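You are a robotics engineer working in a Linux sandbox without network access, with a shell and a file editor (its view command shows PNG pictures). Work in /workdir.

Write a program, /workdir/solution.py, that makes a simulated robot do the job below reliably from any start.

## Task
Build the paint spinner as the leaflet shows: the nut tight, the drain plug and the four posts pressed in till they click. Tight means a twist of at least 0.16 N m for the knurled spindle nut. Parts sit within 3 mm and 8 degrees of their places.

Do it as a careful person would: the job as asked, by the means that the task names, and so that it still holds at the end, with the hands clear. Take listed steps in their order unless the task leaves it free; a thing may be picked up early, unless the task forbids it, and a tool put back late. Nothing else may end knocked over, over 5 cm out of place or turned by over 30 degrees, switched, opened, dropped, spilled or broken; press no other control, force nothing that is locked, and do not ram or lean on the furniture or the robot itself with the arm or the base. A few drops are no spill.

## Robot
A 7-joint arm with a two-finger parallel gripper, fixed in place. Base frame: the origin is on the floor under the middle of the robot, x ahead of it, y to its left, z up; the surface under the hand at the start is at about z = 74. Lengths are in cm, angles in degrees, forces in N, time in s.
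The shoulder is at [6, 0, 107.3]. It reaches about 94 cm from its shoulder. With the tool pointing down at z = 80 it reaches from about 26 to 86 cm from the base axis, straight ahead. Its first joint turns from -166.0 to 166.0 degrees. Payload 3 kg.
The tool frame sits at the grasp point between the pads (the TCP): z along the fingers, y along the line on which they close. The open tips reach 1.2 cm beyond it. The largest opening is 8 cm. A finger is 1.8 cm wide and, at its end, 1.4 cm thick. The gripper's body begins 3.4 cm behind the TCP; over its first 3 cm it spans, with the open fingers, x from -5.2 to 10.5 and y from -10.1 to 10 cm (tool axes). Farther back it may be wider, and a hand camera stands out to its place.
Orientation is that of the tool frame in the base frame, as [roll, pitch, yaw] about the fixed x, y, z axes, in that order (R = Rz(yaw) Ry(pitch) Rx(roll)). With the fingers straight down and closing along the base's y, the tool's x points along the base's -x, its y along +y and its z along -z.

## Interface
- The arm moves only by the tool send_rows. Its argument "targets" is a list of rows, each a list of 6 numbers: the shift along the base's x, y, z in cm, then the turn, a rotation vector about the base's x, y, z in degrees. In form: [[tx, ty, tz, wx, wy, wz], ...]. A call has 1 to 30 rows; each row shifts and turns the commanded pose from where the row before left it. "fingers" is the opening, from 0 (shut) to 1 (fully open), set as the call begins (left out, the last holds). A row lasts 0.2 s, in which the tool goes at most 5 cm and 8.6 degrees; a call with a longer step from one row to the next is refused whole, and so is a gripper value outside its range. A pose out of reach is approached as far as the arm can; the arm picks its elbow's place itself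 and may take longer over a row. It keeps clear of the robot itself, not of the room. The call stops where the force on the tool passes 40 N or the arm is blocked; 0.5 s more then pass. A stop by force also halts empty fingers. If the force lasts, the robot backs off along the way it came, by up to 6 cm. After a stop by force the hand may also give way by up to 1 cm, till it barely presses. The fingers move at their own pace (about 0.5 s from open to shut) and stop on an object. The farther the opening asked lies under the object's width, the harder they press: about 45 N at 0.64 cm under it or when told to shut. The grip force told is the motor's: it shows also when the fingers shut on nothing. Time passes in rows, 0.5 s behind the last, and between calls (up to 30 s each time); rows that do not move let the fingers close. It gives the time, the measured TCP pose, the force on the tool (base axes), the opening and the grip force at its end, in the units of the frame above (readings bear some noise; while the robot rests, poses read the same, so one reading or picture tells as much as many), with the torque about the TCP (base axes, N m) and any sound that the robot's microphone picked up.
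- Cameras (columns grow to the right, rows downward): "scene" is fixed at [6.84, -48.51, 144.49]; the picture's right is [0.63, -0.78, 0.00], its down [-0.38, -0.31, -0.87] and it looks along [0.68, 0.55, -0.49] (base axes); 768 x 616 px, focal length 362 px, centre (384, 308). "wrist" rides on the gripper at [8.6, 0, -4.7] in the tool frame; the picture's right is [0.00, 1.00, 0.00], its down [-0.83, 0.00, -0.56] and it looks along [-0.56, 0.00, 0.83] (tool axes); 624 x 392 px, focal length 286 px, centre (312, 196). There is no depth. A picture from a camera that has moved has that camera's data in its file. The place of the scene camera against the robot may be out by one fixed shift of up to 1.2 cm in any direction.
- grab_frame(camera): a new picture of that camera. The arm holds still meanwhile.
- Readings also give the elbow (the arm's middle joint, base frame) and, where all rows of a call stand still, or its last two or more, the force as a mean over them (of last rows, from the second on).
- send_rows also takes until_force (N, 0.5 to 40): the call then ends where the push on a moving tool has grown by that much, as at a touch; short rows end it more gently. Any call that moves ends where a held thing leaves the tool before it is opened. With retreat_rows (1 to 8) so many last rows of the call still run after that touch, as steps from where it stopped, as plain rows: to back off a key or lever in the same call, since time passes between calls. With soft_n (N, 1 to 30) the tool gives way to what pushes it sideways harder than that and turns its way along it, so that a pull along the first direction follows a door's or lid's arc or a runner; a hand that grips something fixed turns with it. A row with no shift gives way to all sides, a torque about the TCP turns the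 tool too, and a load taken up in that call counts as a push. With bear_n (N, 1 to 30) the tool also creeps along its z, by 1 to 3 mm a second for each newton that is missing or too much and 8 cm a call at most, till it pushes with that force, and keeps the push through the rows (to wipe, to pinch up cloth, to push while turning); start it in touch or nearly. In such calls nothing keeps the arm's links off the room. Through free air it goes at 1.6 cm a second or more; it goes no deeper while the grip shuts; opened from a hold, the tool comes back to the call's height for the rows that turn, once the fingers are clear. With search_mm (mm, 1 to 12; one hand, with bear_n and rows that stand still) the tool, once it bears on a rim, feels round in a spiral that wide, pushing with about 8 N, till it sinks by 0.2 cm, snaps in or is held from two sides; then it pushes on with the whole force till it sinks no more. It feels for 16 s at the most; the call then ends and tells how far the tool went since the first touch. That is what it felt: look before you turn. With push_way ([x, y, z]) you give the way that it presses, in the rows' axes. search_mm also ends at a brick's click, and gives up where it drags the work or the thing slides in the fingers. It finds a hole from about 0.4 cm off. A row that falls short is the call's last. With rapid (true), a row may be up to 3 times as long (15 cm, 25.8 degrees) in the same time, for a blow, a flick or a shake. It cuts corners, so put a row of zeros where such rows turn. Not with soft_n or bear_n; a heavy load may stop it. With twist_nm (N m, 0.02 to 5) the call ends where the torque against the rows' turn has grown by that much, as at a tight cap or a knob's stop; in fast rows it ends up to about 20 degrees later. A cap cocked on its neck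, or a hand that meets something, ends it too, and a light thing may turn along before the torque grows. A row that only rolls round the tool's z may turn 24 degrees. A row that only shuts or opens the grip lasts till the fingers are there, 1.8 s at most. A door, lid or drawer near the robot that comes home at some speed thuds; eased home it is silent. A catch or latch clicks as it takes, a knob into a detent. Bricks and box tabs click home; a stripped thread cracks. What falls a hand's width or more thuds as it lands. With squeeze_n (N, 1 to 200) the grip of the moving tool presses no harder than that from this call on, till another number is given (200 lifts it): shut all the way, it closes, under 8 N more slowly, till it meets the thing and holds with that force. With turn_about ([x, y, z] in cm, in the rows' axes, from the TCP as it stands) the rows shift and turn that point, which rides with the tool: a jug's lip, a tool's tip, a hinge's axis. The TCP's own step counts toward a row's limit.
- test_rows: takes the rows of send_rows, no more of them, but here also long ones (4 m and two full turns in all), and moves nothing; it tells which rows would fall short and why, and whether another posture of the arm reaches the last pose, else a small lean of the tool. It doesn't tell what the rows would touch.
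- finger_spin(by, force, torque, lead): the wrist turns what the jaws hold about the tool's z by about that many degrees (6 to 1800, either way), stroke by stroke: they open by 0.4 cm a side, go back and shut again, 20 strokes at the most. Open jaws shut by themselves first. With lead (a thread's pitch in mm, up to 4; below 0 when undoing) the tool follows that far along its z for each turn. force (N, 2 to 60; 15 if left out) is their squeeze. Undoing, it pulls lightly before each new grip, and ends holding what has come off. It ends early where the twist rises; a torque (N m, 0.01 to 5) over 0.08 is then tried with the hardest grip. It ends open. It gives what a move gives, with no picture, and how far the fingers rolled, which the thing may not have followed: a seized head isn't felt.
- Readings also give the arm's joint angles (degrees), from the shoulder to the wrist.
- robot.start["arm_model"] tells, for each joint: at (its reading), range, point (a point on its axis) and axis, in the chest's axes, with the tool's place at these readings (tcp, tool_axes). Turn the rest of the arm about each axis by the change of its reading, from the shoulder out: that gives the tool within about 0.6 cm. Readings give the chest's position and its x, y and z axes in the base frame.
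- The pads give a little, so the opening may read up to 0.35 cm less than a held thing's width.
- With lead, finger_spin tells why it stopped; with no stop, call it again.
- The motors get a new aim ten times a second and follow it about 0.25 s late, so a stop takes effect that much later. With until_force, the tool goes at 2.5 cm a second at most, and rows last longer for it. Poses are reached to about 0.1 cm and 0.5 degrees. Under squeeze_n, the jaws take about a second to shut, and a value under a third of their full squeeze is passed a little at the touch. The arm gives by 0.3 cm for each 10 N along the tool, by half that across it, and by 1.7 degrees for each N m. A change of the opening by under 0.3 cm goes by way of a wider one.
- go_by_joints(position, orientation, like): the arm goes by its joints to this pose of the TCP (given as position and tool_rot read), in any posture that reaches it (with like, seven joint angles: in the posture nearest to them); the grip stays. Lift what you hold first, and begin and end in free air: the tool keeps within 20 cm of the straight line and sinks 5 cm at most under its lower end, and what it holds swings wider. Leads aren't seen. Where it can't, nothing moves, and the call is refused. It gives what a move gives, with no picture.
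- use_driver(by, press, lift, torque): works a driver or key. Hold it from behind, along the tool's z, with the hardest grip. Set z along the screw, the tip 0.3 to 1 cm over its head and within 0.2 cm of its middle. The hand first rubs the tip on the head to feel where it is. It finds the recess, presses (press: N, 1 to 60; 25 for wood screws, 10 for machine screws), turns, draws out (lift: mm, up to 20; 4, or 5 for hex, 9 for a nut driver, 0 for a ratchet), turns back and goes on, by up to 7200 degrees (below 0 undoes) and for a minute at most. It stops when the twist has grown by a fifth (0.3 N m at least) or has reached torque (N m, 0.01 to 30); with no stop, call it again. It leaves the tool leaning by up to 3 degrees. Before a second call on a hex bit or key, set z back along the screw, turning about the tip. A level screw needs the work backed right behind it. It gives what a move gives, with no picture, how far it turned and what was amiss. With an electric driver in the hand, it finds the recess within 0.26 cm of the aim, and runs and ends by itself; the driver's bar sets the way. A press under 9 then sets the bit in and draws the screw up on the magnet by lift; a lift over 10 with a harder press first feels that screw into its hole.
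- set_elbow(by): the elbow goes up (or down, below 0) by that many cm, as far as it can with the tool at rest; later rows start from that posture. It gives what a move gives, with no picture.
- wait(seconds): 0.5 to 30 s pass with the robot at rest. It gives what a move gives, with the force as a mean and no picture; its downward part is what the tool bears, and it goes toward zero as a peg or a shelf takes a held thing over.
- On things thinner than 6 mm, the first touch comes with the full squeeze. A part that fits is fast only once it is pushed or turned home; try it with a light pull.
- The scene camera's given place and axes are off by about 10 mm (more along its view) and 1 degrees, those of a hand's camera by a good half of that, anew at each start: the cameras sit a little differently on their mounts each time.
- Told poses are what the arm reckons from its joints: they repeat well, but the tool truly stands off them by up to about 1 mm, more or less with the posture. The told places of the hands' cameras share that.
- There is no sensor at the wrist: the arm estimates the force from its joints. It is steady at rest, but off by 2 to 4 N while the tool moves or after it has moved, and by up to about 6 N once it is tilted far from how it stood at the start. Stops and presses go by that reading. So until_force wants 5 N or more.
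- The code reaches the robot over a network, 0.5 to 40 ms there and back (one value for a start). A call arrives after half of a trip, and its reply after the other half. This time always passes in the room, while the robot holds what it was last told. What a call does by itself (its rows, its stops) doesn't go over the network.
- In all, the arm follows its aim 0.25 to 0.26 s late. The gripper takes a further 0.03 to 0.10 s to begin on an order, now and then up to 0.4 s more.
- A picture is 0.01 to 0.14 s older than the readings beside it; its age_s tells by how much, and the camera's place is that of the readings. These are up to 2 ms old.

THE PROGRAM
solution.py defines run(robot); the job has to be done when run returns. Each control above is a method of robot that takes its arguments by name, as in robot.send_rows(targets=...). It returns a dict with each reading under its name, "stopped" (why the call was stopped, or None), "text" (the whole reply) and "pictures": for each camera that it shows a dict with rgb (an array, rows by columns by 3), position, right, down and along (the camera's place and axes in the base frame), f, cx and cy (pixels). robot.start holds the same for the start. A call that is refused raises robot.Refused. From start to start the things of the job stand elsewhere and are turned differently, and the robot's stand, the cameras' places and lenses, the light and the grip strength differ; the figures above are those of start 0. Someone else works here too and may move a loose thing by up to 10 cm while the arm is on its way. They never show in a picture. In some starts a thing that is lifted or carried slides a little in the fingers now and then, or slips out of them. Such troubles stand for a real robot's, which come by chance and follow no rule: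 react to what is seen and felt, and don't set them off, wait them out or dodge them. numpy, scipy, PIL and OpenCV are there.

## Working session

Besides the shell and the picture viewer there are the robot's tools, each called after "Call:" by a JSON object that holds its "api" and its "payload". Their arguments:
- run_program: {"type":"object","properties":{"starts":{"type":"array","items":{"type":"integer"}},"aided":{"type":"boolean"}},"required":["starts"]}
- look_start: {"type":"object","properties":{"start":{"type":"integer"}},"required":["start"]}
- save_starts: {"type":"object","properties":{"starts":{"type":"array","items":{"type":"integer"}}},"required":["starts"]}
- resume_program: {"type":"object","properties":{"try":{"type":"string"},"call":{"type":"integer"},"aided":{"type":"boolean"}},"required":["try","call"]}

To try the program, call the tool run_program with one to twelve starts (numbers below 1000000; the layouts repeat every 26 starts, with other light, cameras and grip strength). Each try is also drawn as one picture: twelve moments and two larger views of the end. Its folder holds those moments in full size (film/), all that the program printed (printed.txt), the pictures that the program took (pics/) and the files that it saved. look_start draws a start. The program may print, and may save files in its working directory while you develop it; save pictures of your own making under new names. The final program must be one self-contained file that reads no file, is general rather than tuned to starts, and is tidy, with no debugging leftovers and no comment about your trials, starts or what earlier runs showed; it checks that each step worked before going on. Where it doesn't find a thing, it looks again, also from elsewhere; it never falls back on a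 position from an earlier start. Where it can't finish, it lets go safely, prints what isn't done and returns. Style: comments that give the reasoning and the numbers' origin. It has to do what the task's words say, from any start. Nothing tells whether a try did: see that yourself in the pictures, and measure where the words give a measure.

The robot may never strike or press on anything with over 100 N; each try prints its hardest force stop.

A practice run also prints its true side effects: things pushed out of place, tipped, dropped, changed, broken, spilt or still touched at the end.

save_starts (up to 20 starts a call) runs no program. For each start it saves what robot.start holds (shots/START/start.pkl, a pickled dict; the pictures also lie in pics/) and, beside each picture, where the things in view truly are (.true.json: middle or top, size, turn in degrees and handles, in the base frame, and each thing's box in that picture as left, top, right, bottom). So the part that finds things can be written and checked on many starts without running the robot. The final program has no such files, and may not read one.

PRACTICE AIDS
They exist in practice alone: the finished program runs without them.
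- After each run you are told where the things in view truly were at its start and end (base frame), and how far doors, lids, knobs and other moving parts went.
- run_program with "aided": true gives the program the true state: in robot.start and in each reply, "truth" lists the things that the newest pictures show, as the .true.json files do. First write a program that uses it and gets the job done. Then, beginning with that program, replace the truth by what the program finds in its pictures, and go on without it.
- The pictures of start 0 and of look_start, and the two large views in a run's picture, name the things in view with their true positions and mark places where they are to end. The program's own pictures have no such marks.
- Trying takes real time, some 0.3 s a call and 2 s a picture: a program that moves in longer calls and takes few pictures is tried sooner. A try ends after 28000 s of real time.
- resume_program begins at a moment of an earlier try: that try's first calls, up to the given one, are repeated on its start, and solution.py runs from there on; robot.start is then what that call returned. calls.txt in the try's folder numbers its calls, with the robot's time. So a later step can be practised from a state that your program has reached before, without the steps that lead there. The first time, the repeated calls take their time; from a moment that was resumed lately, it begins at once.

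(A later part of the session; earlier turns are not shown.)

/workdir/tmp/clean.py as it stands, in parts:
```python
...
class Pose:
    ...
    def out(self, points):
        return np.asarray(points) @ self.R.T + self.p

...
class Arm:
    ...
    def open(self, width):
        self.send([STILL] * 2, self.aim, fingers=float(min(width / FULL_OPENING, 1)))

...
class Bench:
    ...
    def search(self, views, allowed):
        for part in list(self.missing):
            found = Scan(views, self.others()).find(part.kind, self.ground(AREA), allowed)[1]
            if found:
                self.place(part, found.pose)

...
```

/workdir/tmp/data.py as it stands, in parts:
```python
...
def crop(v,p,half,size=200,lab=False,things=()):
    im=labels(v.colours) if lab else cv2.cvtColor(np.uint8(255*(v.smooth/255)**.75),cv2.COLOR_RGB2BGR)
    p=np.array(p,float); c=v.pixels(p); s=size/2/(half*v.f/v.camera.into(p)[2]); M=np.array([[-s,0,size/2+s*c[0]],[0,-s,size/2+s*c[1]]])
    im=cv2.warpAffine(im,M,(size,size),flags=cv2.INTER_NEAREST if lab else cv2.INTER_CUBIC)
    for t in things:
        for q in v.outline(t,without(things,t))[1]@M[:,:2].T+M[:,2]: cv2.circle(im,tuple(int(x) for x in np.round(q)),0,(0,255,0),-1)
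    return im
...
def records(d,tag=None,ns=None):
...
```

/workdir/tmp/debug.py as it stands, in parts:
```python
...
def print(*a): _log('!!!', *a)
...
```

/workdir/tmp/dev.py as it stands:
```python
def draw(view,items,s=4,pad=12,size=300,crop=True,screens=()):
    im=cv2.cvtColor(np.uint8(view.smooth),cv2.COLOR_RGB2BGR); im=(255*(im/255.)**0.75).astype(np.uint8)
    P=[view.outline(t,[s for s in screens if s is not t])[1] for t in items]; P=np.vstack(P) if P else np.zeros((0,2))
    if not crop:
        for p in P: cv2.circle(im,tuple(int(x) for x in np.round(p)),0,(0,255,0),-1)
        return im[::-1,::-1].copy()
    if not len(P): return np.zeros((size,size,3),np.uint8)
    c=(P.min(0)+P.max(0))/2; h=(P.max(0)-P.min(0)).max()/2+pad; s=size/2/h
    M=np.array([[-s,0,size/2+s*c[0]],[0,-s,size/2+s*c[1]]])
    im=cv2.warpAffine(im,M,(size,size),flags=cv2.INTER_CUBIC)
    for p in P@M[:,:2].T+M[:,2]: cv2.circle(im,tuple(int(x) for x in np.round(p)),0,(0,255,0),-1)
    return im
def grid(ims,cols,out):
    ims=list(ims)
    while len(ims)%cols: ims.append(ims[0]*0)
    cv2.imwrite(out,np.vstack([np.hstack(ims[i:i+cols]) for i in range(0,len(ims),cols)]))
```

Call:
{"api": "run_program", "payload": {"starts": [43,44,45,46,47,48,49,50,51,26,30,33], "aided": true}}

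```text
start 43: the program ran to its end; ended at 1101 s after 593 calls; force stops 0; side effects: none; picture: runs/032_start43/film.png
truly, at the start (base frame, cm): splash bowl middle [53.2, 37.2, 76.5], turned -107.0 degrees; spacer sleeve middle [48.1, -4.2, 74.7], turned 83.0 degrees; ball bearing middle [48.7, -31.5, 74.5], turned 96.0 degrees; paint shield middle [77.0, -31.4, 74.6], turned -150.0 degrees; spinner hub middle [47.8, -24.5, 75.6], turned -121.0 degrees; wide washer middle [68.4, -28.6, 74.1], turned -69.0 degrees; red spinner arm middle [72.4, -14.3, 75.8], turned -5.0 degrees; yellow spinner arm middle [69.5, -20.8, 75.8], turned 0.0 degrees; drain plug middle [54.8, 5.2, 75.3], turned 65.0 degrees; red canvas post middle [57.7, -24.4, 76.0], turned 90.0 degrees; red canvas post middle [78.1, -2.7, 76.0], turned -78.0 degrees; yellow canvas post middle [56.2, -10.8, 75.6], turned 163.0 degrees; yellow canvas post middle [94.1, -11.4, 75.6], turned -30.0 degrees; knurled spindle nut middle [53.6, -0.4, 74.7], turned -60.0 degrees; cast spinner foot middle [69.0, 8.0, 81.4], turned -90.0 degrees
truly, at the end (base frame, cm): splash bowl middle [69.1, 8.0, 78.5], turned -89.0 degrees; paint shield middle [69.0, 8.0, 83.3], turned -140.0 degrees; spinner hub middle [69.0, 8.0, 85.6], turned 180.0 degrees; wide washer middle [69.0, 8.0, 87.3], turned -64.0 degrees; red spinner arm middle [69.1, 8.1, 86.0], turned 90.0 degrees; yellow spinner arm middle [69.0, 8.1, 86.8], turned 0.0 degrees; drain plug middle [59.7, 7.9, 77.3], turned -115.0 degrees; red canvas post middle [69.0, 0.1, 87.7], turned 90.0 degrees; red canvas post middle [69.1, 16.1, 87.7], turned 162.0 degrees; yellow canvas post middle [77.0, 8.0, 88.1], turned 111.0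 degrees; yellow canvas post middle [61.0, 8.1, 88.1], turned 160.0 degrees; knurled spindle nut middle [69.0, 8.0, 88.2], turned -51.0 degrees; cast spinner foot middle [69.0, 8.0, 81.4], turned -90.0 degrees

start 44: the program ran to its end; ended at 1208 s after 974 calls; force stops 0; side effects: none; picture: runs/032_start44/film.png
truly, at the start (base frame, cm): splash bowl middle [62.7, 45.8, 76.5], turned 147.0 degrees; spacer sleeve middle [81.7, -3.2, 74.7], turned -138.0 degrees; ball bearing middle [72.1, -38.7, 74.5], turned -151.0 degrees; paint shield middle [55.1, -10.9, 74.6], turned 168.0 degrees; spinner hub middle [49.0, 17.4, 75.6], turned 28.0 degrees; wide washer middle [78.7, -24.8, 74.1], turned -110.0 degrees; red spinner arm middle [67.0, -4.1, 75.8], turned 3.0 degrees; yellow spinner arm middle [71.0, -11.4, 75.8], turned 4.0 degrees; drain plug middle [55.3, 21.8, 75.3], turned -132.0 degrees; red canvas post middle [80.6, -17.8, 76.0], turned 152.0 degrees; red canvas post middle [75.6, 5.0, 74.7], turned -179.0 degrees; yellow canvas post middle [55.9, 4.9, 75.6], turned 148.0 degrees; yellow canvas post middle [86.6, 7.9, 75.6], turned 80.0 degrees; knurled spindle nut middle [61.9, 4.3, 74.7], turned -42.0 degrees
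truly, at the end (base frame, cm): splash bowl middle [69.0, 18.0, 78.5], turned -89.0 degrees; spacer sleeve middle [69.0, 18.0, 80.9], turned 176.0 degrees; paint shield middle [69.0, 18.0, 83.3], turned -173.0 degrees; spinner hub middle [69.0, 18.0, 85.6], turned -2.0 degrees; wide washer middle [69.1, 15.0, 86.5], turned -124.0 degrees; red spinner arm middle [69.0, 17.9, 86.0], turned 88.0 degrees; yellow spinner arm middle [69.0, 18.0, 86.8], turned -2.0 degrees; red canvas post middle [80.6, -17.8, 76.0], turned 152.0 degrees; yellow canvas post middle [55.9, 4.9, 75.6], turned 148.0 degrees; knurled spindle nut middle [61.9, 4.3, 74.7], turned -42.0 degrees

start 45: the program ran to its end; ended at 1175 s after 645 calls; force stops 0; side effects: none; picture: runs/032_start45/film.png
truly, at the start (base frame, cm): splash bowl middle [87.4, 5.5, 76.5], turned 88.0 degrees; spacer sleeve middle [79.3, -41.1, 74.7], turned -109.0 degrees; ball bearing middle [39.9, -33.4, 74.5], turned 44.0 degrees; paint shield middle [23.9, -48.7, 74.6], turned 105.0 degrees; spinner hub middle [49.1, -64.8, 75.6], turned -159.0 degrees; wide washer middle [48.0, -52.5, 74.1], turned -128.0 degrees; red spinner arm middle [49.9, -34.5, 75.4], turned -49.0 degrees; yellow spinner arm middle [58.6, -53.1, 75.4], turned -33.0 degrees; drain plug middle [55.9, -27.3, 75.3], turned 73.0 degrees; red canvas post middle [47.6, -21.4, 76.0], turned -78.0 degrees; red canvas post middle [35.0, -58.2, 76.0], turned -44.0 degrees; yellow canvas post middle [40.0, -46.3, 75.6], turned 9.0 degrees; yellow canvas post middle [45.2, -48.5, 75.6], turned -93.0 degrees; knurled spindle nut middle [46.9, -58.6, 74.7], turned -119.0 degrees
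truly, at the end (base frame, cm): splash bowl middle [72.1, -25.5, 78.5], turned -136.0 degrees; spacer sleeve middle [72.1, -25.4, 80.9], turned 137.0 degrees; paint shield middle [72.1, -25.5, 83.3], turned 54.0 degrees; spinner hub middle [72.1, -25.4, 85.6], turned 135.0 degrees; wide washer middle [72.1, -25.5, 87.3], turned -165.0 degrees; red spinner arm middle [72.2, -25.4, 86.0], turned 46.0 degrees; yellow spinner arm middle [72.2, -25.4, 86.8], turned -46.0 degrees; drain plug middle [65.6, -18.8, 77.3], turned -176.0 degrees; red canvas post middle [66.6, -31.1, 87.7], turned -108.0 degrees; red canvas post middle [77.8, -19.7, 87.7], turned -63.0 degrees; yellow canvas post middle [66.6, -19.7, 88.1], turned -11.0 degrees; yellow canvas post middle [77.8, -31.1, 88.1], turned -114.0 degrees; knurled spindle nut middle [72.1, -25.5, 88.2], turned -140.0 degrees; cast spinner foot middle [72.1, -25.5, 81.4], turned -135.0 degrees

start 46: the program ran to its end; ended at 1007 s after 533 calls; force stops 0; side effects: none; picture: runs/032_start46/film.png
truly, at the start (base frame, cm): splash bowl middle [62.1, 50.7, 76.5], turned 62.0 degrees; spacer sleeve middle [91.6, -3.1, 74.7], turned -143.0 degrees; ball bearing middle [49.3, 7.4, 74.5], turned 124.0 degrees; paint shield middle [84.6, -15.0, 74.6], turned 29.0 degrees; spinner hub middle [70.7, -11.9, 75.6], turned -134.0 degrees; wide washer middle [77.2, -15.0, 74.1], turned -95.0 degrees; red spinner arm middle [76.0, 1.0, 75.8], turned -4.0 degrees; yellow spinner arm middle [76.7, -4.7, 75.8], turned 5.0 degrees; drain plug middle [83.5, -27.6, 75.3], turned -141.0 degrees; red canvas post middle [55.1, 2.4, 76.0], turned 168.0 degrees; red canvas post middle [94.5, 1.9, 76.0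], turned 98.0 degrees; yellow canvas post middle [54.5, -12.7, 75.6], turned 138.0 degrees; yellow canvas post middle [55.8, -23.5, 75.6], turned 90.0 degrees; knurled spindle nut middle [69.8, -27.1, 74.7], turned 134.0 degrees; cast spinner foot middle [74.0, 23.0, 81.4], turned -90.0 degrees
truly, at the end (base frame, cm): splash bowl middle [74.0, 22.9, 78.5], turned -91.0 degrees; spacer sleeve middle [74.0, 23.0, 80.9], turned 7.0 degrees; paint shield middle [74.0, 23.0, 83.3], turned 61.0 degrees; spinner hub middle [74.0, 23.0, 85.6], turned -179.0 degrees; wide washer middle [74.0, 23.0, 87.3], turned -86.0 degrees; red spinner arm middle [74.0, 23.0, 86.0], turned 92.0 degrees; yellow spinner arm middle [74.0, 23.0, 86.8], turned 1.0 degrees; drain plug middle [64.6, 23.1, 77.3], turned 69.0 degrees; red canvas post middle [73.8, 31.0, 87.7], turned -170.0 degrees; red canvas post middle [74.3, 15.0, 87.7], turned -161.0 degrees; yellow canvas post middle [82.0, 23.2, 88.1], turned 158.0 degrees; yellow canvas post middle [66.0, 22.8, 88.1], turned 110.0 degrees; knurled spindle nut middle [74.0, 23.0, 88.2], turned 154.0 degrees; cast spinner foot middle [74.0, 23.0, 81.4], turned -90.0 degrees

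start 47: the program ran to its end; ended at 1036 s after 542 calls; force stops 0; side effects: none; picture: runs/032_start47/film.png
truly, at the start (base frame, cm): splash bowl middle [52.0, 47.9, 76.5], turned -97.0 degrees; spacer sleeve middle [55.0, -26.3, 74.7], turned -174.0 degrees; ball bearing middle [49.2, -18.9, 74.5], turned -138.0 degrees; paint shield middle [76.0, -15.8, 74.6], turned -118.0 degrees; spinner hub middle [84.4, -10.8, 75.6], turned 29.0 degrees; wide washer middle [61.1, -14.4, 74.1], turned -91.0 degrees; red spinner arm middle [72.1, 1.6, 75.8], turned 2.0 degrees; yellow spinner arm middle [70.5, -5.5, 75.8], turned -1.0 degrees; drain plug middle [59.2, 2.0, 75.3], turned 110.0 degrees; red canvas post middle [51.4, 27.4, 76.0], turned -24.0 degrees; red canvas post middle [54.2, -5.4, 76.0], turned -76.0 degrees; yellow canvas post middle [55.8, 20.6, 75.6], turned 177.0 degrees; yellow canvas post middle [50.7, 8.0, 75.6], turned 14.0 degrees; knurled spindle nut middle [60.5, -19.5, 74.7], turned -128.0 degrees; cast spinner foot middle [69.0, 23.0, 81.4], turned -90.0 degrees
truly, at the end (base frame, cm): splash bowl middle [69.1, 22.9, 78.5], turned -92.0 degrees; spacer sleeve middle [69.0, 23.0, 80.9], turned -153.0 degrees; paint shield middle [69.0, 23.0, 83.3], turned -98.0 degrees; spinner hub middle [69.0, 23.0, 85.6], turned -86.0 degrees; wide washer middle [69.0, 23.0, 87.3], turned -146.0 degrees; red spinner arm middle [69.1, 23.1, 86.0], turned 94.0 degrees; yellow spinner arm middle [69.0, 23.1, 86.8], turned 4.0 degrees; drain plug middle [59.7, 23.2, 77.3], turned 60.0 degrees; red canvas post middle [69.6, 15.1, 87.7], turned -14.0 degrees; red canvas post middle [68.5, 31.0, 87.7], turned -45.0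 degrees; yellow canvas post middle [77.0, 23.6, 88.1], turned 146.0 degrees; yellow canvas post middle [61.1, 22.5, 88.1], turned 33.0 degrees; knurled spindle nut middle [69.0, 23.0, 88.2], turned -108.0 degrees; cast spinner foot middle [69.0, 23.0, 81.4], turned -90.0 degrees

start 48: the program ran to its end; ended at 2087 s after 965 calls; force stops 0; side effects: none; picture: runs/032_start48/film.png
truly, at the start (base frame, cm): splash bowl middle [73.0, 48.5, 76.5], turned 110.0 degrees; spacer sleeve middle [83.6, -8.5, 74.7], turned 147.0 degrees; ball bearing middle [53.5, -30.7, 74.5], turned -34.0 degrees; paint shield middle [86.5, -32.9, 74.6], turned -176.0 degrees; spinner hub middle [56.0, -1.1, 75.6], turned 136.0 degrees; wide washer middle [78.6, -31.3, 74.1], turned -58.0 degrees; red spinner arm middle [58.4, -13.9, 75.3], turned -4.0 degrees; yellow spinner arm middle [64.8, -22.6, 75.7], turned -6.0 degrees; drain plug middle [72.4, -41.0, 75.3], turned -151.0 degrees; red canvas post middle [49.6, 2.4, 76.0], turned -22.0 degrees; red canvas post middle [75.9, -6.1, 76.0], turned -75.0 degrees; yellow canvas post middle [81.2, -14.1, 75.6], turned -153.0 degrees; yellow canvas post middle [78.8, -26.8, 75.6], turned 116.0 degrees; knurled spindle nut middle [66.1, -42.9, 74.7], turned 173.0 degrees; cast spinner foot middle [69.0, 8.0, 81.4], turned -90.0 degrees
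truly, at the end (base frame, cm): splash bowl middle [68.9, 8.0, 78.5], turned -88.0 degrees; spacer sleeve middle [69.0, 8.0, 80.9], turned 151.0 degrees; ball bearing middle [69.0, 8.0, 82.2], turned -24.0 degrees; paint shield middle [68.3, 49.3, 74.6], turned -62.0 degrees; spinner hub middle [56.0, -1.1, 75.6], turned 136.0 degrees; wide washer middle [78.6, -31.3, 74.1], turned -58.0 degrees; red spinner arm middle [58.4, -13.9, 75.3], turned -4.0 degrees; yellow spinner arm middle [64.8, -22.6, 75.7], turned -6.0 degrees; drain plug middle [59.5, 7.7, 77.3], turned 175.0 degrees; red canvas post middle [49.6, 2.4, 76.0], turned -22.0 degrees; red canvas post middle [75.9, -6.1, 76.0], turned -75.0 degrees; yellow canvas post middle [81.2, -14.1, 75.6], turned -153.0 degrees; yellow canvas post middle [78.8, -26.8, 75.6], turned 116.0 degrees; knurled spindle nut middle [66.1, -42.9, 74.7], turned 173.0 degrees; cast spinner foot middle [69.0, 8.0, 81.4], turned -90.0 degrees

start 49: the program ran to its end; ended at 1081 s after 574 calls; force stops 0; side effects: none; picture: runs/032_start49/film.png
truly, at the start (base frame, cm): splash bowl middle [69.2, 47.4, 76.5], turned 27.0 degrees; spacer sleeve middle [57.5, -12.5, 74.7], turned 13.0 degrees; ball bearing middle [59.6, -18.0, 74.5], turned -47.0 degrees; paint shield middle [40.6, -25.5, 74.6], turned 120.0 degrees; spinner hub middle [85.7, -34.6, 75.6], turned 170.0 degrees; wide washer middle [61.9, -26.0, 74.1], turned -57.0 degrees; red spinner arm middle [66.7, -3.9, 75.8], turned 2.0 degrees; yellow spinner arm middle [72.9, -12.2, 75.6], turned 16.0 degrees; drain plug middle [60.6, 5.0, 75.3], turned 61.0 degrees; red canvas post middle [53.8, -2.2, 76.0], turned -54.0 degrees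; red canvas post middle [41.4, 3.9, 76.0], turned 42.0 degrees; yellow canvas post middle [87.7, -7.8, 75.6], turned -131.0 degrees; yellow canvas post middle [81.3, 14.3, 75.6], turned 84.0 degrees; knurled spindle nut middle [90.4, -2.7, 74.7], turned -71.0 degrees
truly, at the end (base frame, cm): splash bowl middle [69.0, 18.1, 78.5], turned -90.0 degrees; spacer sleeve middle [69.0, 18.0, 80.9], turned 34.0 degrees; paint shield middle [69.0, 18.0, 83.3], turned 140.0 degrees; spinner hub middle [69.0, 18.0, 85.6], turned -1.0 degrees; wide washer middle [69.0, 18.0, 87.3], turned -37.0 degrees; red spinner arm middle [69.0, 18.0, 86.0], turned 89.0 degrees; yellow spinner arm middle [69.0, 18.0, 86.8], turned -2.0 degrees; drain plug middle [59.6, 18.1, 77.3], turned 161.0 degrees; red canvas post middle [68.9, 10.0, 87.7], turned -44.0 degrees; red canvas post middle [69.1, 26.0, 87.7], turned -88.0 degrees; yellow canvas post middle [77.0, 17.8, 88.1], turned 98.0 degrees; yellow canvas post middle [61.0, 18.3, 88.1], turned 142.0 degrees; knurled spindle nut middle [69.0, 18.0, 88.2], turned -60.0 degrees; cast spinner foot middle [69.0, 18.0, 81.4], turned -90.0 degrees

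start 50: the program ran to its end; ended at 1012 s after 534 calls; force stops 0; side effects: none; picture: runs/032_start50/film.png
truly, at the start (base frame, cm): splash bowl middle [56.4, 59.6, 76.5], turned 120.0 degrees; spacer sleeve middle [82.2, -10.3, 74.7], turned 91.0 degrees; ball bearing middle [44.8, 0.2, 74.5], turned -149.0 degrees; paint shield middle [53.8, -10.8, 74.6], turned 157.0 degrees; spinner hub middle [71.9, -3.1, 75.6], turned -103.0 degrees; wide washer middle [74.4, -12.2, 74.1], turned -109.0 degrees; red spinner arm middle [69.2, 10.2, 75.8], turned 3.0 degrees; yellow spinner arm middle [69.5, 4.1, 75.8], turned -8.0 degrees; drain plug middle [53.4, 10.6, 75.3], turned -143.0 degrees; red canvas post middle [46.8, 27.0, 76.0], turned 128.0 degrees; red canvas post middle [52.4, 27.0, 76.0], turned -16.0 degrees; yellow canvas post middle [43.1, 27.3, 75.6], turned -83.0 degrees; yellow canvas post middle [81.3, 11.9, 75.6], turned 67.0 degrees; knurled spindle nut middle [82.7, -2.2, 74.7], turned -53.0 degrees
truly, at the end (base frame, cm): splash bowl middle [69.1, 32.9, 78.5], turned -92.0 degrees; spacer sleeve middle [69.0, 33.0, 80.9], turned 124.0 degrees; paint shield middle [69.0, 33.0, 83.3], turned -173.0 degrees; spinner hub middle [69.0, 33.0, 85.6], turned -180.0 degrees; wide washer middle [69.0, 33.0, 87.3], turned -76.0 degrees; red spinner arm middle [69.0, 33.0, 86.0], turned 90.0 degrees; yellow spinner arm middle [69.1, 33.0, 86.8], turned 180.0 degrees; drain plug middle [59.7, 33.3, 77.3], turned -143.0 degrees; red canvas post middle [69.1, 25.0, 87.7], turned 148.0 degrees; red canvas post middle [69.0, 41.0, 87.7], turned 16.0 degrees; yellow canvas post middle [77.1, 33.0, 88.1], turned -63.0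 degrees; yellow canvas post middle [61.1, 33.1, 88.1], turned 37.0 degrees; knurled spindle nut middle [69.0, 33.0, 88.2], turned -23.0 degrees; cast spinner foot middle [69.0, 33.0, 81.4], turned -90.0 degrees

start 51: the program ran to its end; ended at 1568 s after 892 calls; force stops 0; side effects: none; picture: runs/032_start51/film.png
truly, at the start (base frame, cm): splash bowl middle [13.7, 79.4, 76.5], turned 17.0 degrees; spacer sleeve middle [52.8, 11.4, 74.7], turned -135.0 degrees; ball bearing middle [41.9, 45.4, 74.5], turned -111.0 degrees; paint shield middle [78.5, 18.3, 74.6], turned -91.0 degrees; spinner hub middle [42.6, 28.7, 75.6], turned 62.0 degrees; wide washer middle [54.7, 31.1, 74.1], turned -22.0 degrees; red spinner arm middle [65.8, 51.0, 75.5], turned 41.0 degrees; yellow spinner arm middle [67.1, 39.3, 74.4], turned 44.0 degrees; drain plug middle [29.1, 50.6, 75.3], turned -142.0 degrees; red canvas post middle [52.8, 67.7, 76.0], turned 71.0 degrees; red canvas post middle [33.8, 71.9, 76.0], turned 93.0 degrees; yellow canvas post middle [56.7, 60.2, 75.6], turned -21.0 degrees; yellow canvas post middle [78.7, 32.0, 75.6], turned 53.0 degrees; knurled spindle nut middle [59.2, 27.1, 74.7], turned 80.0 degrees
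truly, at the end (base frame, cm): splash bowl middle [43.1, 61.4, 78.5], turned -46.0 degrees; spacer sleeve middle [43.1, 61.5, 80.9], turned -75.0 degrees; paint shield middle [43.1, 61.5, 83.3], turned -31.0 degrees; spinner hub middle [43.1, 61.5, 85.6], turned 46.0 degrees; wide washer middle [43.1, 61.5, 87.3], turned 44.0 degrees; red spinner arm middle [43.0, 61.5, 86.0], turned 136.0 degrees; yellow spinner arm middle [43.1, 61.6, 86.8], turned 46.0 degrees; drain plug middle [36.3, 54.8, 77.3], turned 78.0 degrees; red canvas post middle [48.8, 55.9, 87.7], turned 8.0 degrees; red canvas post middle [37.3, 67.1, 87.7], turned -126.0 degrees; yellow canvas post middle [37.5, 55.9, 88.1], turned -41.0 degrees; yellow canvas post middle [48.7, 67.3, 88.1], turned 113.0 degrees; knurled spindle nut middle [43.1, 61.5, 88.2], turned 134.0 degrees; cast spinner foot middle [43.1, 61.5, 81.4], turned -45.0 degrees

start 26: the program ran to its end; ended at 1194 s after 636 calls; force stops 1, the hardest at 40 N; side effects: none; picture: runs/032_start26/film.png
truly, at the start (base frame, cm): splash bowl middle [69.7, 63.0, 76.5], turned -144.0 degrees; spacer sleeve middle [58.0, 23.5, 74.7], turned 122.0 degrees; ball bearing middle [55.4, 18.6, 74.5], turned 81.0 degrees; paint shield middle [73.5, -22.7, 74.6], turned -83.0 degrees; spinner hub middle [49.0, 9.8, 75.6], turned -113.0 degrees; wide washer middle [83.7, -2.5, 74.1], turned -55.0 degrees; red spinner arm middle [77.0, 9.7, 75.8], turned 1.0 degrees; yellow spinner arm middle [76.5, 4.6, 75.8], turned -2.0 degrees; drain plug middle [83.7, -9.0, 75.3], turned -135.0 degrees; red canvas post middle [65.0, -11.1, 76.0], turned -34.0 degrees; red canvas post middle [87.6, 33.9, 76.0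], turned 36.0 degrees; yellow canvas post middle [88.5, 15.4, 75.6], turned 41.0 degrees; yellow canvas post middle [82.4, 14.0, 75.6], turned 72.0 degrees; knurled spindle nut middle [65.5, -1.2, 74.7], turned -122.0 degrees
truly, at the end (base frame, cm): splash bowl middle [73.7, 33.6, 78.5], turned -90.0 degrees; spacer sleeve middle [73.7, 33.6, 80.9], turned 152.0 degrees; paint shield middle [73.8, 33.6, 83.3], turned -53.0 degrees; spinner hub middle [73.8, 33.6, 85.6], turned -180.0 degrees; wide washer middle [73.8, 33.5, 87.3], turned -24.0 degrees; red spinner arm middle [73.8, 33.6, 86.0], turned 90.0 degrees; yellow spinner arm middle [73.8, 33.6, 86.8], turned 0.0 degrees; drain plug middle [64.3, 33.5, 77.3], turned 135.0 degrees; red canvas post middle [73.7, 41.6, 87.7], turned -4.0 degrees; red canvas post middle [73.8, 25.6, 87.7], turned -55.0 degrees; yellow canvas post middle [65.8, 33.6, 88.1], turned -148.0 degrees; yellow canvas post middle [81.8, 33.7, 88.1], turned 12.0 degrees; knurled spindle nut middle [73.8, 33.6, 88.2], turned -110.0 degrees; cast spinner foot middle [73.8, 33.6, 81.4], turned -97.0 degrees

start 30: the program ran to its end; ended at 1205 s after 662 calls; force stops 1, the hardest at 40 N; side effects: none; picture: runs/032_start30/film.png
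truly, at the start (base frame, cm): splash bowl middle [69.2, 46.0, 76.5], turned -10.0 degrees; spacer sleeve middle [49.0, 13.2, 74.7], turned -162.0 degrees; ball bearing middle [78.2, -25.7, 74.5], turned -106.0 degrees; paint shield middle [91.7, -12.5, 74.6], turned -85.0 degrees; spinner hub middle [52.4, -6.5, 75.6], turned 40.0 degrees; wide washer middle [60.7, -28.4, 74.1], turned -119.0 degrees; red spinner arm middle [70.5, -4.5, 75.8], turned 6.0 degrees; yellow spinner arm middle [71.0, -13.8, 75.2], turned 0.0 degrees; drain plug middle [80.1, -20.8, 75.3], turned -67.0 degrees; red canvas post middle [42.3, -12.2, 76.0], turned 173.0 degrees; red canvas post middle [82.5, 20.2, 76.0], turned -73.0 degrees; yellow canvas post middle [65.7, 5.0, 75.6], turned -6.0 degrees; yellow canvas post middle [85.4, 7.8, 75.6], turned -177.0 degrees; knurled spindle nut middle [60.4, 4.4, 74.7], turned -99.0 degrees; cast spinner foot middle [69.0, 18.0, 81.4], turned -90.0 degrees
truly, at the end (base frame, cm): splash bowl middle [69.0, 17.9, 78.5], turned -91.0 degrees; spacer sleeve middle [69.0, 18.0, 80.9], turned -135.0 degrees; paint shield middle [69.0, 18.0, 83.3], turned 108.0 degrees; spinner hub middle [69.0, 18.0, 85.6], turned 0.0 degrees; wide washer middle [69.0, 18.0, 87.3], turned -85.0 degrees; red spinner arm middle [69.1, 18.0, 86.0], turned 90.0 degrees; yellow spinner arm middle [69.1, 18.0, 86.8], turned 0.0 degrees; drain plug middle [59.6, 18.1, 77.3], turned -67.0 degrees; red canvas post middle [69.1, 26.0, 87.7], turned -146.0 degrees; red canvas post middle [69.0, 10.0, 87.7], turned 147.0 degrees; yellow canvas post middle [77.1, 18.0, 88.1], turned -66.0 degrees; yellow canvas post middle [61.1, 18.1, 88.1], turned -168.0 degrees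; knurled spindle nut middle [69.0, 18.0, 88.2], turned 5.0 degrees; cast spinner foot middle [69.0, 18.0, 81.4], turned -90.0 degrees

start 33: the program ran to its end; ended at 1116 s after 598 calls; force stops 0; side effects: none; picture: runs/032_start33/film.png
truly, at the start (base frame, cm): splash bowl middle [62.0, 58.0, 76.5], turned 50.0 degrees; spacer sleeve middle [48.9, -5.6, 74.7], turned -33.0 degrees; ball bearing middle [50.3, 7.4, 74.5], turned 142.0 degrees; paint shield middle [57.1, -25.2, 74.6], turned 161.0 degrees; spinner hub middle [61.6, 15.9, 75.6], turned 113.0 degrees; wide washer middle [69.6, -13.7, 75.0], turned -69.0 degrees; red spinner arm middle [70.1, 5.3, 75.8], turned 1.0 degrees; yellow spinner arm middle [69.5, -0.8, 75.8], turned 0.0 degrees; drain plug middle [52.0, 21.8, 75.3], turned -11.0 degrees; red canvas post middle [76.9, -12.5, 76.0], turned 14.0 degrees; red canvas post middle [91.4, -6.2, 76.0], turned 150.0 degrees; yellow canvas post middle [47.2, 27.2, 75.6], turned -52.0 degrees; yellow canvas post middle [82.0, 15.9, 75.6], turned -122.0 degrees; knurled spindle nut middle [68.2, -7.7, 74.7], turned 151.0 degrees
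truly, at the end (base frame, cm): splash bowl middle [69.1, 27.9, 78.5], turned -91.0 degrees; spacer sleeve middle [69.0, 28.0, 80.9], turned -13.0 degrees; paint shield middle [69.0, 28.0, 83.3], turned -176.0 degrees; spinner hub middle [69.0, 28.0, 85.6], turned -89.0 degrees; wide washer middle [69.0, 28.0, 87.3], turned -109.0 degrees; red spinner arm middle [69.0, 28.0, 86.0], turned -89.0 degrees; yellow spinner arm middle [69.0, 28.0, 86.8], turned 1.0 degrees; drain plug middle [59.7, 28.1, 77.3], turned 170.0 degrees; red canvas post middle [68.9, 36.0, 87.7], turned 44.0 degrees; red canvas post middle [69.2, 20.0, 87.7], turned 160.0 degrees; yellow canvas post middle [77.0, 28.1, 88.1], turned -32.0 degrees; yellow canvas post middle [61.0, 27.9, 88.1], turned -42.0 degrees; knurled spindle nut middle [69.0, 28.0, 88.2], turned 171.0 degrees; cast spinner foot middle [69.0, 28.0, 81.4], turned -90.0 degrees
```

```bash
cd /workdir && python tmp/an.py '032*' 30 | cut -c1-165
```

```text
== 032_start26
 81 !!! Setback: the hand did not get through (it fell short).
 103 shift red post
 103 pick red post cost 4.6 lean 55/55 play 1.8 at [87.6 33.99 77.3 ]
 116 set_down
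 146 ~ [74.05, 33.72, 88.07] F [-9.8, -3.4, -4.8] w 0.97 the force on the tool passed its limit at 40 N (the readings are from after the stop)
 168 foot now foot true [73.8, 33.5, 81.4] err [-0.05 0.14 0.05] tilt 0/0
 636 !!! The paint spinner is built.
 636 END clock 1193.7 cpu 96 pictures 104
== 032_start30
 76 shift red post
 91 set_down
 109 foot now foot true [69.0, 18.0, 81.4] err [ 0.05 -0.03 0.05] tilt 0/0
 202 ~ [49.05, 13.14, 75.48] F [-2.9, -0.9, 4.1] w 2.0 the force on the tool passed its limit at 40 N (the readings are from after the stop)
 229 !!! Setback: the fingers missed the bearing.
 237 seek bearing
 306 grip: held shield true [68.8, 18.0, 89.5] err [ 0.25 -0. 0.67] tilt 0/9
 374 shift yellow arm
 374 pick yellow arm cost 5.0 lean 0/37 play 1.8 at [ 71.11 -13.86 75.35]
 383 ~ [71.12, -13.86, 76.15] F [-1.6, -0.9, 0.9] w 0.78 the held thing left the tool
 383 !!! Setback: the hand did not get through (the held thing left the tool
 383 set_down
 662 !!! The paint spinner is built.
 662 END clock 1205.0 cpu 98 pictures 115
== 032_start33
 68 washer true [69.6, -13.7, 75.0] err [ 0.05 -0.13 0.02] tilt 42/46
 68 foot now foot true [69.0, 28.0, 81.4] err [ 0.03 -0.04 0.05] tilt 0/0
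 83 grip: held bowl true [69.2, 28.0, 90.8] err [-0.12 -0. 1.27] tilt 0/1
 141 ~ [52.01, 21.82, 82.6] F [-0.2, 0.2, 0.3] w 0.0 the held thing left the tool
 141 LOSE check_hold plug true [52.0, 21.8, 75.3] err [0.05 0.02 5.8 ] tilt 0/0
 141 !!! Setback: the plug slipped out of the fingers.
 153 seek plug
 371 shift washer
 380 seek washer
 395 pick washer cost 3.0 lean 12/31 play 1.8 at [ 70.56 -13.53 75.89]
 398 confirm support 0.42 washer true [70.2, -14.0, 75.1] err [ 0.02 -0.07 -0.09] tilt 42/45
 598 !!! The paint spinner is built.
 598 END clock 1116.2 cpu 64 pictures 107
== 032_start43
 76 foot now foot true [69.0, 8.0, 81.4] err [0.02 0.17 0.05] tilt 0/0
 76 shift yellow post
 85 seek yellow post
 114 shift yellow post
 114 pick yellow post cost 4.3 lean 35/54 play 1.8 at [ 91.64 -11.87 75.77]
 128 set_down
 149 foot now foot true [69.0, 8.0, 81.4] err [0.02 0.17 0.05] tilt 0/0
 560 pick yellow post cost 2.8 lean 40/50 play 1.8 at [ 58.93 -33.61 75.71]
 593 !!! The paint spinner is built.
 593 END clock 1101.4 cpu 98 pictures 100
== 032_start44
 77 shift red post
 77 pick red post cost 4.2 lean 20/72 play 1.8 at [75.65 6.14 75.59]
 88 set_down
 106 shift yellow post
 116 set_down
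 133 foot now foot true [69.0, 18.0, 81.4] err [ 0. -0.03 0.05] tilt 0/0
 366 grip: held yellow arm true [69.0, 18.0, 89.6] err [0. 0. 0.34] tilt 0/1 yaw 0
 392 ~ [69.16, 17.72, 91.45] F [0.6, 1.7, 0.7] w 0.36 the held thing left the tool
 392 LOSE check_hold washer true [78.7, -24.8, 74.1] err [-9.54 42.52 16.26] tilt 0/0
 392 !!! Setback: the washer slipped out of the fingers.
 404 sits support 0.11 washer true [69.1, 15.0, 86.5] err [-0.11 2.98 0.51] tilt 0/0
 404 !!! SITS NOT washer true [69.1, 15.0, 86.5] err [-0.11 2.98 0.51] tilt 0/0 | foot [69. 17.97]
 404 seek washer
 486 !!! Setback: the washer is not to be seen.
 500 sits support 0.20 washer true [69.1, 15.0, 86.5] err [-0.02 2.98 0.52] tilt 0/0
 500 !!! SITS NOT washer true [69.1, 15.0, 86.5] err [-0.02 2.98 0.52] tilt 0/0 | foot [69. 17.97]
 500 seek washer
 510 LOSE look washer true [69.1, 15.0, 86.5] err [ 0.71 15.95 -11.09] tilt 81/0
 519 !!! Setback: the washer is no longer where it was.
 525 seek washer
 607 !!! Setback: the washer is not to be seen.
 615 seek washer
 699 !!! Setback: the washer is not to be seen.
 707 seek washer
 789 !!! Setback: the washer is not to be seen.
 797 seek washer
 879 !!! Setback: the washer is not to be seen.
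 887 seek washer
 971 !!! Setback: the washer is not to be seen.
 974 !!! Not done: washer not in place, nut not in place, red post not in place, red post not in place, yellow post not in place, yellow post not in place, nut not t
 974 END clock 1208.4 cpu 98 pictures 307
== 032_start45
 73 shift sleeve
 84 set_down
 102 foot now foot true [72.1, -25.5, 81.4] err [-0.03 0.05 0.05] tilt 0/0
 118 grip: held bowl true [71.5, -25.2, 91.9] err [ 0.55 -0.26 0.16] tilt 0/1
 263 ~ [37.28, -47.5, 81.58] F [-0.4, -0.3, -0.4] w 0.0 the held thing left the tool
 263 LOSE check_hold shield true [23.9, -48.7, 74.6] err [13.38 1.2 6.28] tilt 0/0
 263 !!! Setback: the shield slipped out of the fingers.
 270 seek shield
 362 ~ [49.84, -34.46, 78.36] F [0.2, -0.4, -0.4] w 0.0 the held thing left the tool
 362 LOSE check_hold red arm true [49.9, -34.5, 75.4] err [-0.02 0.03 2.11] tilt 6/6 yaw -0
 362 !!! Setback: the red arm slipped out of the fingers.
 368 seek red arm
 592 sits red post true [66.6, -31.2, 87.7] err [-0.32 0.15 0.05] tilt 0/0 | foot [ 72.07 -25.45] [-0.03 0. 0. ] tilt 0/0 yaw -0 [-0.02 0.03 0. ] tilt 0/0 yaw -1
 645 !!! The paint spinner is built.
 645 END clock 1175.2 cpu 65 pictures 116
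== 032_start46
 69 foot now foot true [74.0, 23.0, 81.4] err [ 0.06 -0.03 0.05] tilt 0/0
 447 pick red post cost 5.5 lean 55/55 play 1.8 at [94.54 1.82 77.3 ]
 533 !!! The paint spinner is built.
 533 END clock 1006.9 cpu 57 pictures 88
== 032_start47
 72 foot now foot true [69.0, 23.0, 81.4] err [-0.04 -0.01 0.05] tilt 0/0
 283 pick red arm cost 2.9 lean 10/10 play 1.8 at [75.73 1.79 76.9 ]
 542 !!! The paint spinner is built.
 542 END clock 1036.1 cpu 60 pictures 88
== 032_start48
 76 shield true [86.5, -32.9, 74.6] err [-0.28 0.09 -0.38] tilt 179/0
 76 plug true [72.4, -41.0, 75.3] err [-0.27 0.13 0.05] tilt 0/0
 76 foot now foot true [69.0, 8.0, 81.4] err [-0.19 0.02 0.05] tilt 0/0
 79 confirm support 0.19 bowl true [69.2, 46.1, 76.5] err [3.71 2.22 0.02] tilt 0/0
 79 LOSE confirm bowl true [69.2, 46.1, 76.5] err [3.61 2.28 0.02] tilt 0/0
 79 !!! Setback: the bowl has moved.
 99 seek bowl
 202 grip: held plug true [59.8, 8.1, 78.4] err [-0.31 0.08 0.01] tilt 0/2
 211 sits plug true [59.5, 7.7, 77.3] err [-0.03 0.49 0. ] tilt 0/0 | foot [68.82 8.03]
 227 grip: held sleeve true [69.1, 8.0, 90.3] err [-0.28 0.09 -0.07] tilt 0/0
 279 inspected shield true [86.5, -32.9, 74.6] err [-0.13 0.19 -0.51] tilt 180/0
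 279 shift shield
 279 pick shield cost 17.6 lean 45/135 play 1.8 at [ 86.05 -32.75 75.65]
 285 confirm support 0.73 shield true [86.5, -32.9, 74.6] err [ 0.04 0.36 -0.51] tilt 180/0
 292 set_down
 307 LOSE look shield true [52.5, -35.9, 74.6] err [4.51 2.9 2.86] tilt 100/180
 312 !!! Setback: the shield is no longer where it was.
 320 seek shield
 336 shift shield
 336 pick shield cost 16.2 lean 50/129 play 1.8 at [ 52.57 -36.1 75.62]
 346 set_down
 364 LOSE look shield true [46.5, -38.6, 74.6] err [-2.68 0.8 2.18] tilt 100/180
 364 shift shield
 364 pick shield cost 16.1 lean 50/128 play 1.8 at [ 46.77 -38.52 75.62]
 378 set_down
 379 ~ [46.74, -38.46, 81.52] F [-1.5, 1.2, -0.4] w 0.0 the held thing left the tool
 379 LOSE check_hold shield true [46.5, -38.6, 74.6] err [-0.09 0.11 5.82] tilt 178/180
 379 !!! Setback: the shield slipped out of the fingers.
 387 seek shield
 965 !!! Not done: shield not in place, hub not in place, red arm not in place, yellow arm not in place, washer not in place, nut not in place, red post not in place
 965 END clock 2087.2 cpu 957 pictures 185
== 032_start49
 76 shift yellow post
 86 set_down
 103 foot now foot true [69.0, 18.0, 81.4] err [-0.03 -0.03 0.05] tilt 0/0
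 574 !!! The paint spinner is built.
 574 END clock 1081.4 cpu 67 pictures 97
== 032_start50
 70 foot now foot true [69.0, 33.0, 81.4] err [ 0.02 -0.04 0.05] tilt 0/0
 534 !!! The paint spinner is built.
 534 END clock 1011.7 cpu 49 pictures 88
== 032_start51
 70 shift red post
 81 set_down
 99 shift yellow post
 109 set_down
 127 shift red post
 137 set_down
 140 ~ [23.72, 66.83, 83.62] F [-2.6, -0.4, 0.2] w 0.0 the held thing left the tool
 140 LOSE check_hold red post true [16.2, 58.3, 76.0] err [7.52 8.53 6.37] tilt 0/0
 140 !!! Setback: the red post slipped out of the fingers.
 161 seek red post
 170 shift red post
 170 pick red post cost 5.7 lean 15/89 play 1.8 at [28.05 65.47 75.55]
 177 !!! Setback: the hand did not get through (the force on the tool changed by as much as was asked
 198 shift red post
 198 pick red post cost 5.7 lean 15/89 play 1.8 at [28.05 65.47 75.55]
 208 !!! Setback: the hand did not get through (it fell short).
 228 shift red post
 228 pick red post cost 5.7 lean 15/89 play 1.8 at [28.05 65.47 75.55]
 238 !!! Setback: the hand did not get through (the force on the tool changed by as much as was asked
 258 shift red post
 258 pick red post cost 5.7 lean 15/89 play 1.8 at [28.05 65.47 75.55]
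 268 !!! Setback: the hand did not get through (it fell short).
 288 shift red post
 288 pick red post cost 5.7 lean 15/89 play 1.8 at [28.05 65.47 75.55]
 306 !!! Setback: the fingers missed the red post.
 327 seek red post
 336 shift red post
 336 pick red post cost 3.8 lean 25/68 play 1.8 at [27.98 65.29 75.62]
 348 set_down
 892 END clock 1568.4 cpu 119 pictures 163
```

```bash
cd /workdir && grep -h "lens" runs/032*/out.txt | cut -c1-120; sed -n 1,60p runs/032_start48/out.txt | cut -c1-150; cat > tmp/t6.py <<'EOF'
exec(open('tmp/data.py').read())
rs=list(records('032_start48',tag='inspect',ns=range(260,280)))
ims=[]
for r in rs:
    ims.append(np.vstack([crop(r.view,[86.5,-32.9,74.6],5,400)]))
a=np.hstack(ims)
rs=list(records('032_start48',tag='measure_foot',ns=range(0,60)))
b=np.hstack([cv2.resize(cv2.cvtColor(np.uint8(q.view.smooth),cv2.COLOR_RGB2BGR),(400,251)) for q in rs[:3]])
cv2.imwrite('tmp/a.png',np.vstack([a,b]))
EOF
OMP_NUM_THREADS=1 python tmp/t6.py
```

```text
  68 lens [-0.34  0.24 -0.04  0.17 -0.09 -0.85] missing [] cpu 20
  76 lens [-0.77 -0.03 -1.26  0.04  0.39 -0.1 ] missing [] cpu 26
  68 lens [-0.32 -0.2  -0.38 -0.23  0.19  0.31] missing [] cpu 21
  76 lens [ 0.83  0.41  0.75 -0.27  0.12 -0.01] missing [] cpu 22
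  77 lens [ 0.07  0.45  1.23 -0.23 -0.41 -0.2 ] missing [] cpu 24
  73 lens [ 0.46 -0.1  -1.27 -0.19  0.19 -0.05] missing [] cpu 20
  69 lens [ 0.29  0.1   0.    0.56 -0.22  0.57] missing [] cpu 20
  72 lens [-0.21 -0.49 -1.62 -0.02 -0.51 -0.44] missing [] cpu 20
  76 lens [-0.19 -0.08 -0.52 -0.52  0.26  0.7 ] missing [] cpu 36
  76 lens [ 0.18 -0.01 -0.59  0.38  0.09  0.04] missing [] cpu 22
  70 lens [ 0.21  0.25  0.24 -0.1  -0.4   0.12] missing [] cpu 21
  70 lens [-0.32 -0.23 -1.34  0.01  0.08  0.02] missing [] cpu 21
   0 survey 0
  41   find_foot support 0.87 foot true [69.0, 8.0, 81.4] err [-0.18  0.06  0.05] tilt 0/0
  76 lens [-0.19 -0.08 -0.52 -0.52  0.26  0.7 ] missing [] cpu 36
  76    foot true [69.0, 8.0, 81.4] err [-0.19  0.02  0.05] tilt 0/0
  76    bowl true [73.0, 48.5, 76.5] err [-0.19 -0.12  0.02] tilt 0/0
  76    red arm true [58.4, -13.9, 75.3] err [-0.21  0.02  0.01] tilt 5/5 yaw 0
  76    yellow arm true [64.8, -22.6, 75.7] err [-0.21  0.04  0.03] tilt 8/8 yaw 0
  76    shield true [86.5, -32.9, 74.6] err [-0.28  0.09 -0.38] tilt 179/0
  76    hub true [56.0, -1.1, 75.6] err [-0.19  0.03 -0.03] tilt 0/0 yaw -0
  76    plug true [72.4, -41.0, 75.3] err [-0.27  0.13  0.05] tilt 0/0
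  76    sleeve true [83.6, -8.5, 74.7] err [-0.22 -0.01  0.05] tilt 0/0
  76    nut true [66.1, -42.9, 74.7] err [-0.2   0.15  0.  ] tilt 0/0
  76    red post true [75.9, -6.1, 76.0] err [-0.24  0.    0.05] tilt 0/0
  76    red post true [49.6, 2.4, 76.0] err [-0.19  0.07  0.05] tilt 0/0
  76    yellow post true [81.2, -14.1, 75.6] err [-0.21  0.01  0.05] tilt 0/0
  76    yellow post true [78.8, -26.8, 75.6] err [-0.28  0.03  0.05] tilt 0/0
  76    bearing true [53.5, -30.7, 74.5] err [-0.17  0.12  0.  ] tilt 0/0
  76    washer true [78.6, -31.3, 74.1] err [-0.28  0.02  0.  ] tilt 0/0
  76 make_room 0
  76   foot now foot true [69.0, 8.0, 81.4] err [-0.19  0.02  0.05] tilt 0/0
  76 mount bowl 0
  76   pick bowl cost 0.0 lean 0/0 play 1.8 at [61.68 52.43 77.6 ]
  79     confirm support 0.19 bowl true [69.2, 46.1, 76.5] err [3.71 2.22 0.02] tilt 0/0
  79     LOSE confirm bowl true [69.2, 46.1, 76.5] err [3.61 2.28 0.02] tilt 0/0
  79 !!! Setback: the bowl has moved.
  79 mount bowl 1
  99   seek bowl
 117   inspected bowl true [65.7, 44.0, 76.5] err [-0.17 -0.06  0.02] tilt 0/0
 117   pick bowl cost 0.0 lean 0/0 play 1.8 at [61.48 55.08 77.6 ]
 120     confirm support 0.93 bowl true [65.7, 44.0, 76.5] err [-0.28 -0.01  0.02] tilt 0/0
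 133   grip: held bowl true [69.1, 7.9, 91.8] err [-0.24  0.07  0.27] tilt 0/1
 143     sits support 0.86 bowl true [69.1, 8.0, 78.5] err [-0.17 -0.03 -0.04] tilt 0/0
 143   sits bowl true [69.1, 8.0, 78.5] err [-0.17 -0.03 -0.04] tilt 0/0 | foot [68.82  8.03]
 143 turn_bowl 0
 152   find_drain support 0.82 drain [77.89 11.   76.22] tilt 0
 183   find_drain support 0.85 drain [59.47  8.19 76.22] tilt 0
 183 mount plug 0
 183   pick plug cost 0.1 lean 2/2 play 1.8 at [ 72.15 -40.86  76.85]
 187     confirm support 0.95 plug true [72.4, -41.0, 75.3] err [-0.14  0.09  0.05] tilt 0/0
 202   grip: held plug true [59.8, 8.1, 78.4] err [-0.31  0.08  0.01] tilt 0/2
 204   ~ send_rows [59.18, 7.77, 78.6] F [-3.5, -1.0, 3.6] w 1.48 snap  stopped in row 3: it sank and bears again, or is held from two sides; the comm
 211   sits plug true [59.5, 7.7, 77.3] err [-0.03  0.49  0.  ] tilt 0/0 | foot [68.82  8.03]
 211 mount sleeve 0
 211   pick sleeve cost 0.7 lean 0/0 play 1.8 at [83.38 -8.51 75.35]
 214     confirm support 0.81 sleeve true [83.6, -8.5, 74.7] err [-0.23  0.13  0.05] tilt 0/0
 227   grip: held sleeve true [69.1, 8.0, 90.3] err [-0.28  0.09 -0.07] tilt 0/0
 236     sits support 0.74 sleeve true [69.0, 8.0, 80.9] err [-0.13  0.02 -0.11] tilt 0/0
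 236   sits sleeve true [69.0, 8.0, 80.9] err [-0.18  0.03  0.05] tilt 0/0 | foot [68.82  8.03]
 236 mount bearing 0
 236   pick bearing cost 0.0 lean 0/0 play 1.8 at [ 53.33 -30.58  75.35]
 241     confirm support 0.88 bearing true [53.5, -30.7, 74.5] err [-0.17  0.15  0.  ] tilt 0/0
 254   grip: held bearing true [69.1, 8.0, 90.1] err [-0.29  0.05  0.01] tilt 0/0
 255   ~ send_rows [68.77, 8.04, 88.63] F [-1.7, 0.8, -0.3] w 2.89   stopped in row 15: the force on the tool changed by as much as was asked; the com
 264     sits support 0.83 bearing true [69.0, 8.0, 82.2] err [-0.1   0.09 -0.23] tilt 0/0
 264   sits bearing true [69.0, 8.0, 82.2] err [-0.18  0.03  0.  ] tilt 0/0 | foot [68.82  8.03]
 264 mount shield 0
 279   inspected shield true [86.5, -32.9, 74.6] err [-0.13  0.19 -0.51] tilt 180/0
 279   shift shield
 279     pick shield cost 17.6 lean 45/135 play 1.8 at [ 86.05 -32.75  75.65]
 285       confirm support 0.73 shield true [86.5, -32.9, 74.6] err [ 0.04  0.36 -0.51] tilt 180/0
```

View /workdir/tmp/a.png

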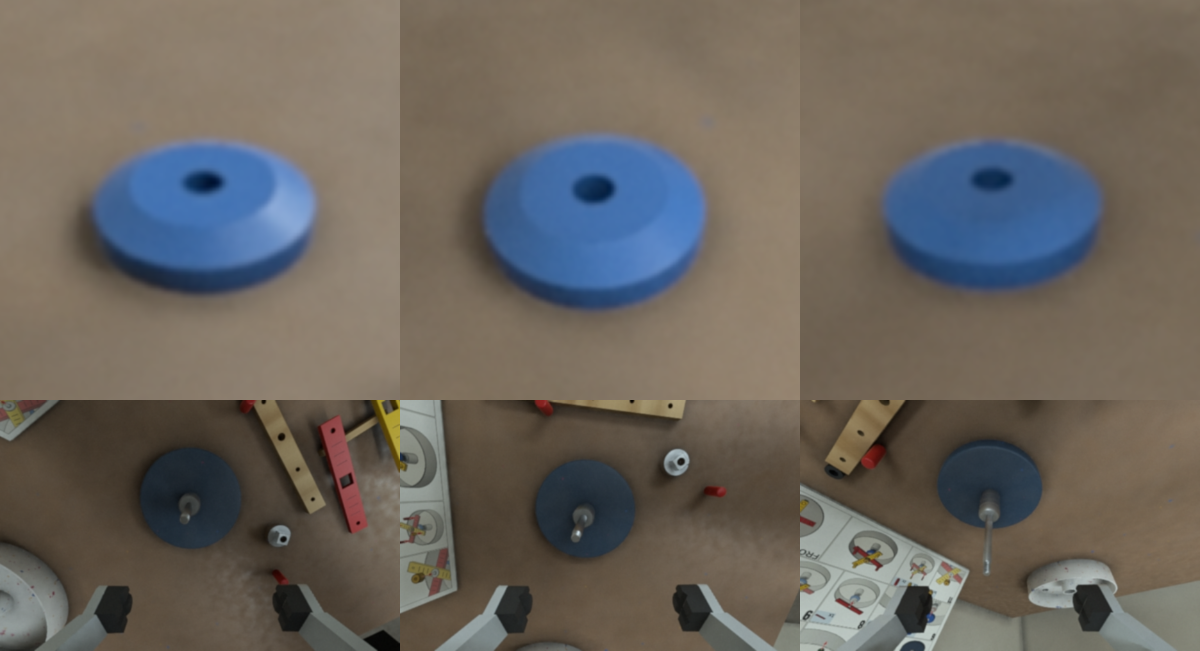

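```bash
cd /workdir && cat > tmp/slips.py <<'EOF'
import glob,re,numpy as np,sys
n=0
for d in sorted(glob.glob('/workdir/runs/'+sys.argv[1])):
    try: L=open(d+'/out.txt').read().splitlines()
    except: continue
    if not L or 'survey' not in L[0]: continue
    n+=1
    foot=[l for l in L if '| foot' in l]
    if not foot: continue
    f=np.array([float(x) for x in re.search(r'\| foot \[([^]]*)\]',foot[0])[1].split()])
    for i,l in enumerate(L):
        if 'slipped out' in l:
            s=[m for m in L[max(0,i-4):i] if '~' in m]
            pk=[m for m in L[:i] if ' pick ' in m][-1]; p0=np.array([float(x) for x in re.search(r'at \[([^]]*)\]',pk)[1].split()])
            if not s: print(d[-12:],l[20:50],'no stop'); continue
            p=np.array(eval(re.search(r'\[[^]]*\]',s[-1])[0]))
            nx=[m for m in L[i:] if 'inspected' in m]
            e=re.search(r'true (\[[^]]*\]).*tilt (\S+)',nx[0]) if nx else None
            print(d[-12:],l.split('the ')[1][:12],'carried %.0f up %.0f from foot %.0f'%(np.linalg.norm((p-p0)[:2]),p[2]-p0[2],np.linalg.norm(p[:2]-f)),e and ('rolled %.0f'%np.linalg.norm(np.array(eval(e[1]))[:2]-p[:2]),e[2]))
print(n,'runs')
EOF
python tmp/slips.py '0[123]*'
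```

```text
s/022_start0 sleeve slipp carried 0 up 2 from foot 18 ('rolled 0', '0/0')
s/022_start0 red arm slip carried 0 up 2 from foot 23 ('rolled 0', '0/0')
/023_start28 yellow arm s carried 0 up 15 from foot 31 ('rolled 4', '1/1')
/023_start28 yellow arm s carried 22 up 14 from foot 14 ('rolled 11', '1/0')
/023_start39 shield slipp carried 42 up 15 from foot 15 ('rolled 6', '179/180')
/023_start40 red arm slip carried 7 up 7 from foot 23 ('rolled 24', '0/180')
/023_start40 red post sli carried 0 up 11 from foot 27 ('rolled 1', '90/90')
/023_start41 red post sli carried 18 up 10 from foot 28 ('rolled 9', '89/90')
/032_start33 plug slipped carried 0 up 6 from foot 18 ('rolled 0', '0/0')
/032_start44 washer slipp carried 44 up 16 from foot 0 None
/032_start45 shield slipp carried 13 up 6 from foot 41 ('rolled 3', '0/0')
/032_start45 red arm slip carried 0 up 2 from foot 24 ('rolled 0', '6/6')
/032_start48 shield slipp carried 0 up 6 from foot 51 ('rolled 1', '177/180')
/032_start48 shield slipp carried 0 up 7 from foot 29 ('rolled 1', '178/180')
/032_start48 shield slipp carried 0 up 7 from foot 34 ('rolled 0', '178/180')
/032_start51 red post sli carried 29 up 6 from foot 20 ('rolled 19', '90/90')
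/032_start51 nut slipped  carried 0 up 2 from foot 38 ('rolled 0', '0/0')
41 runs
```

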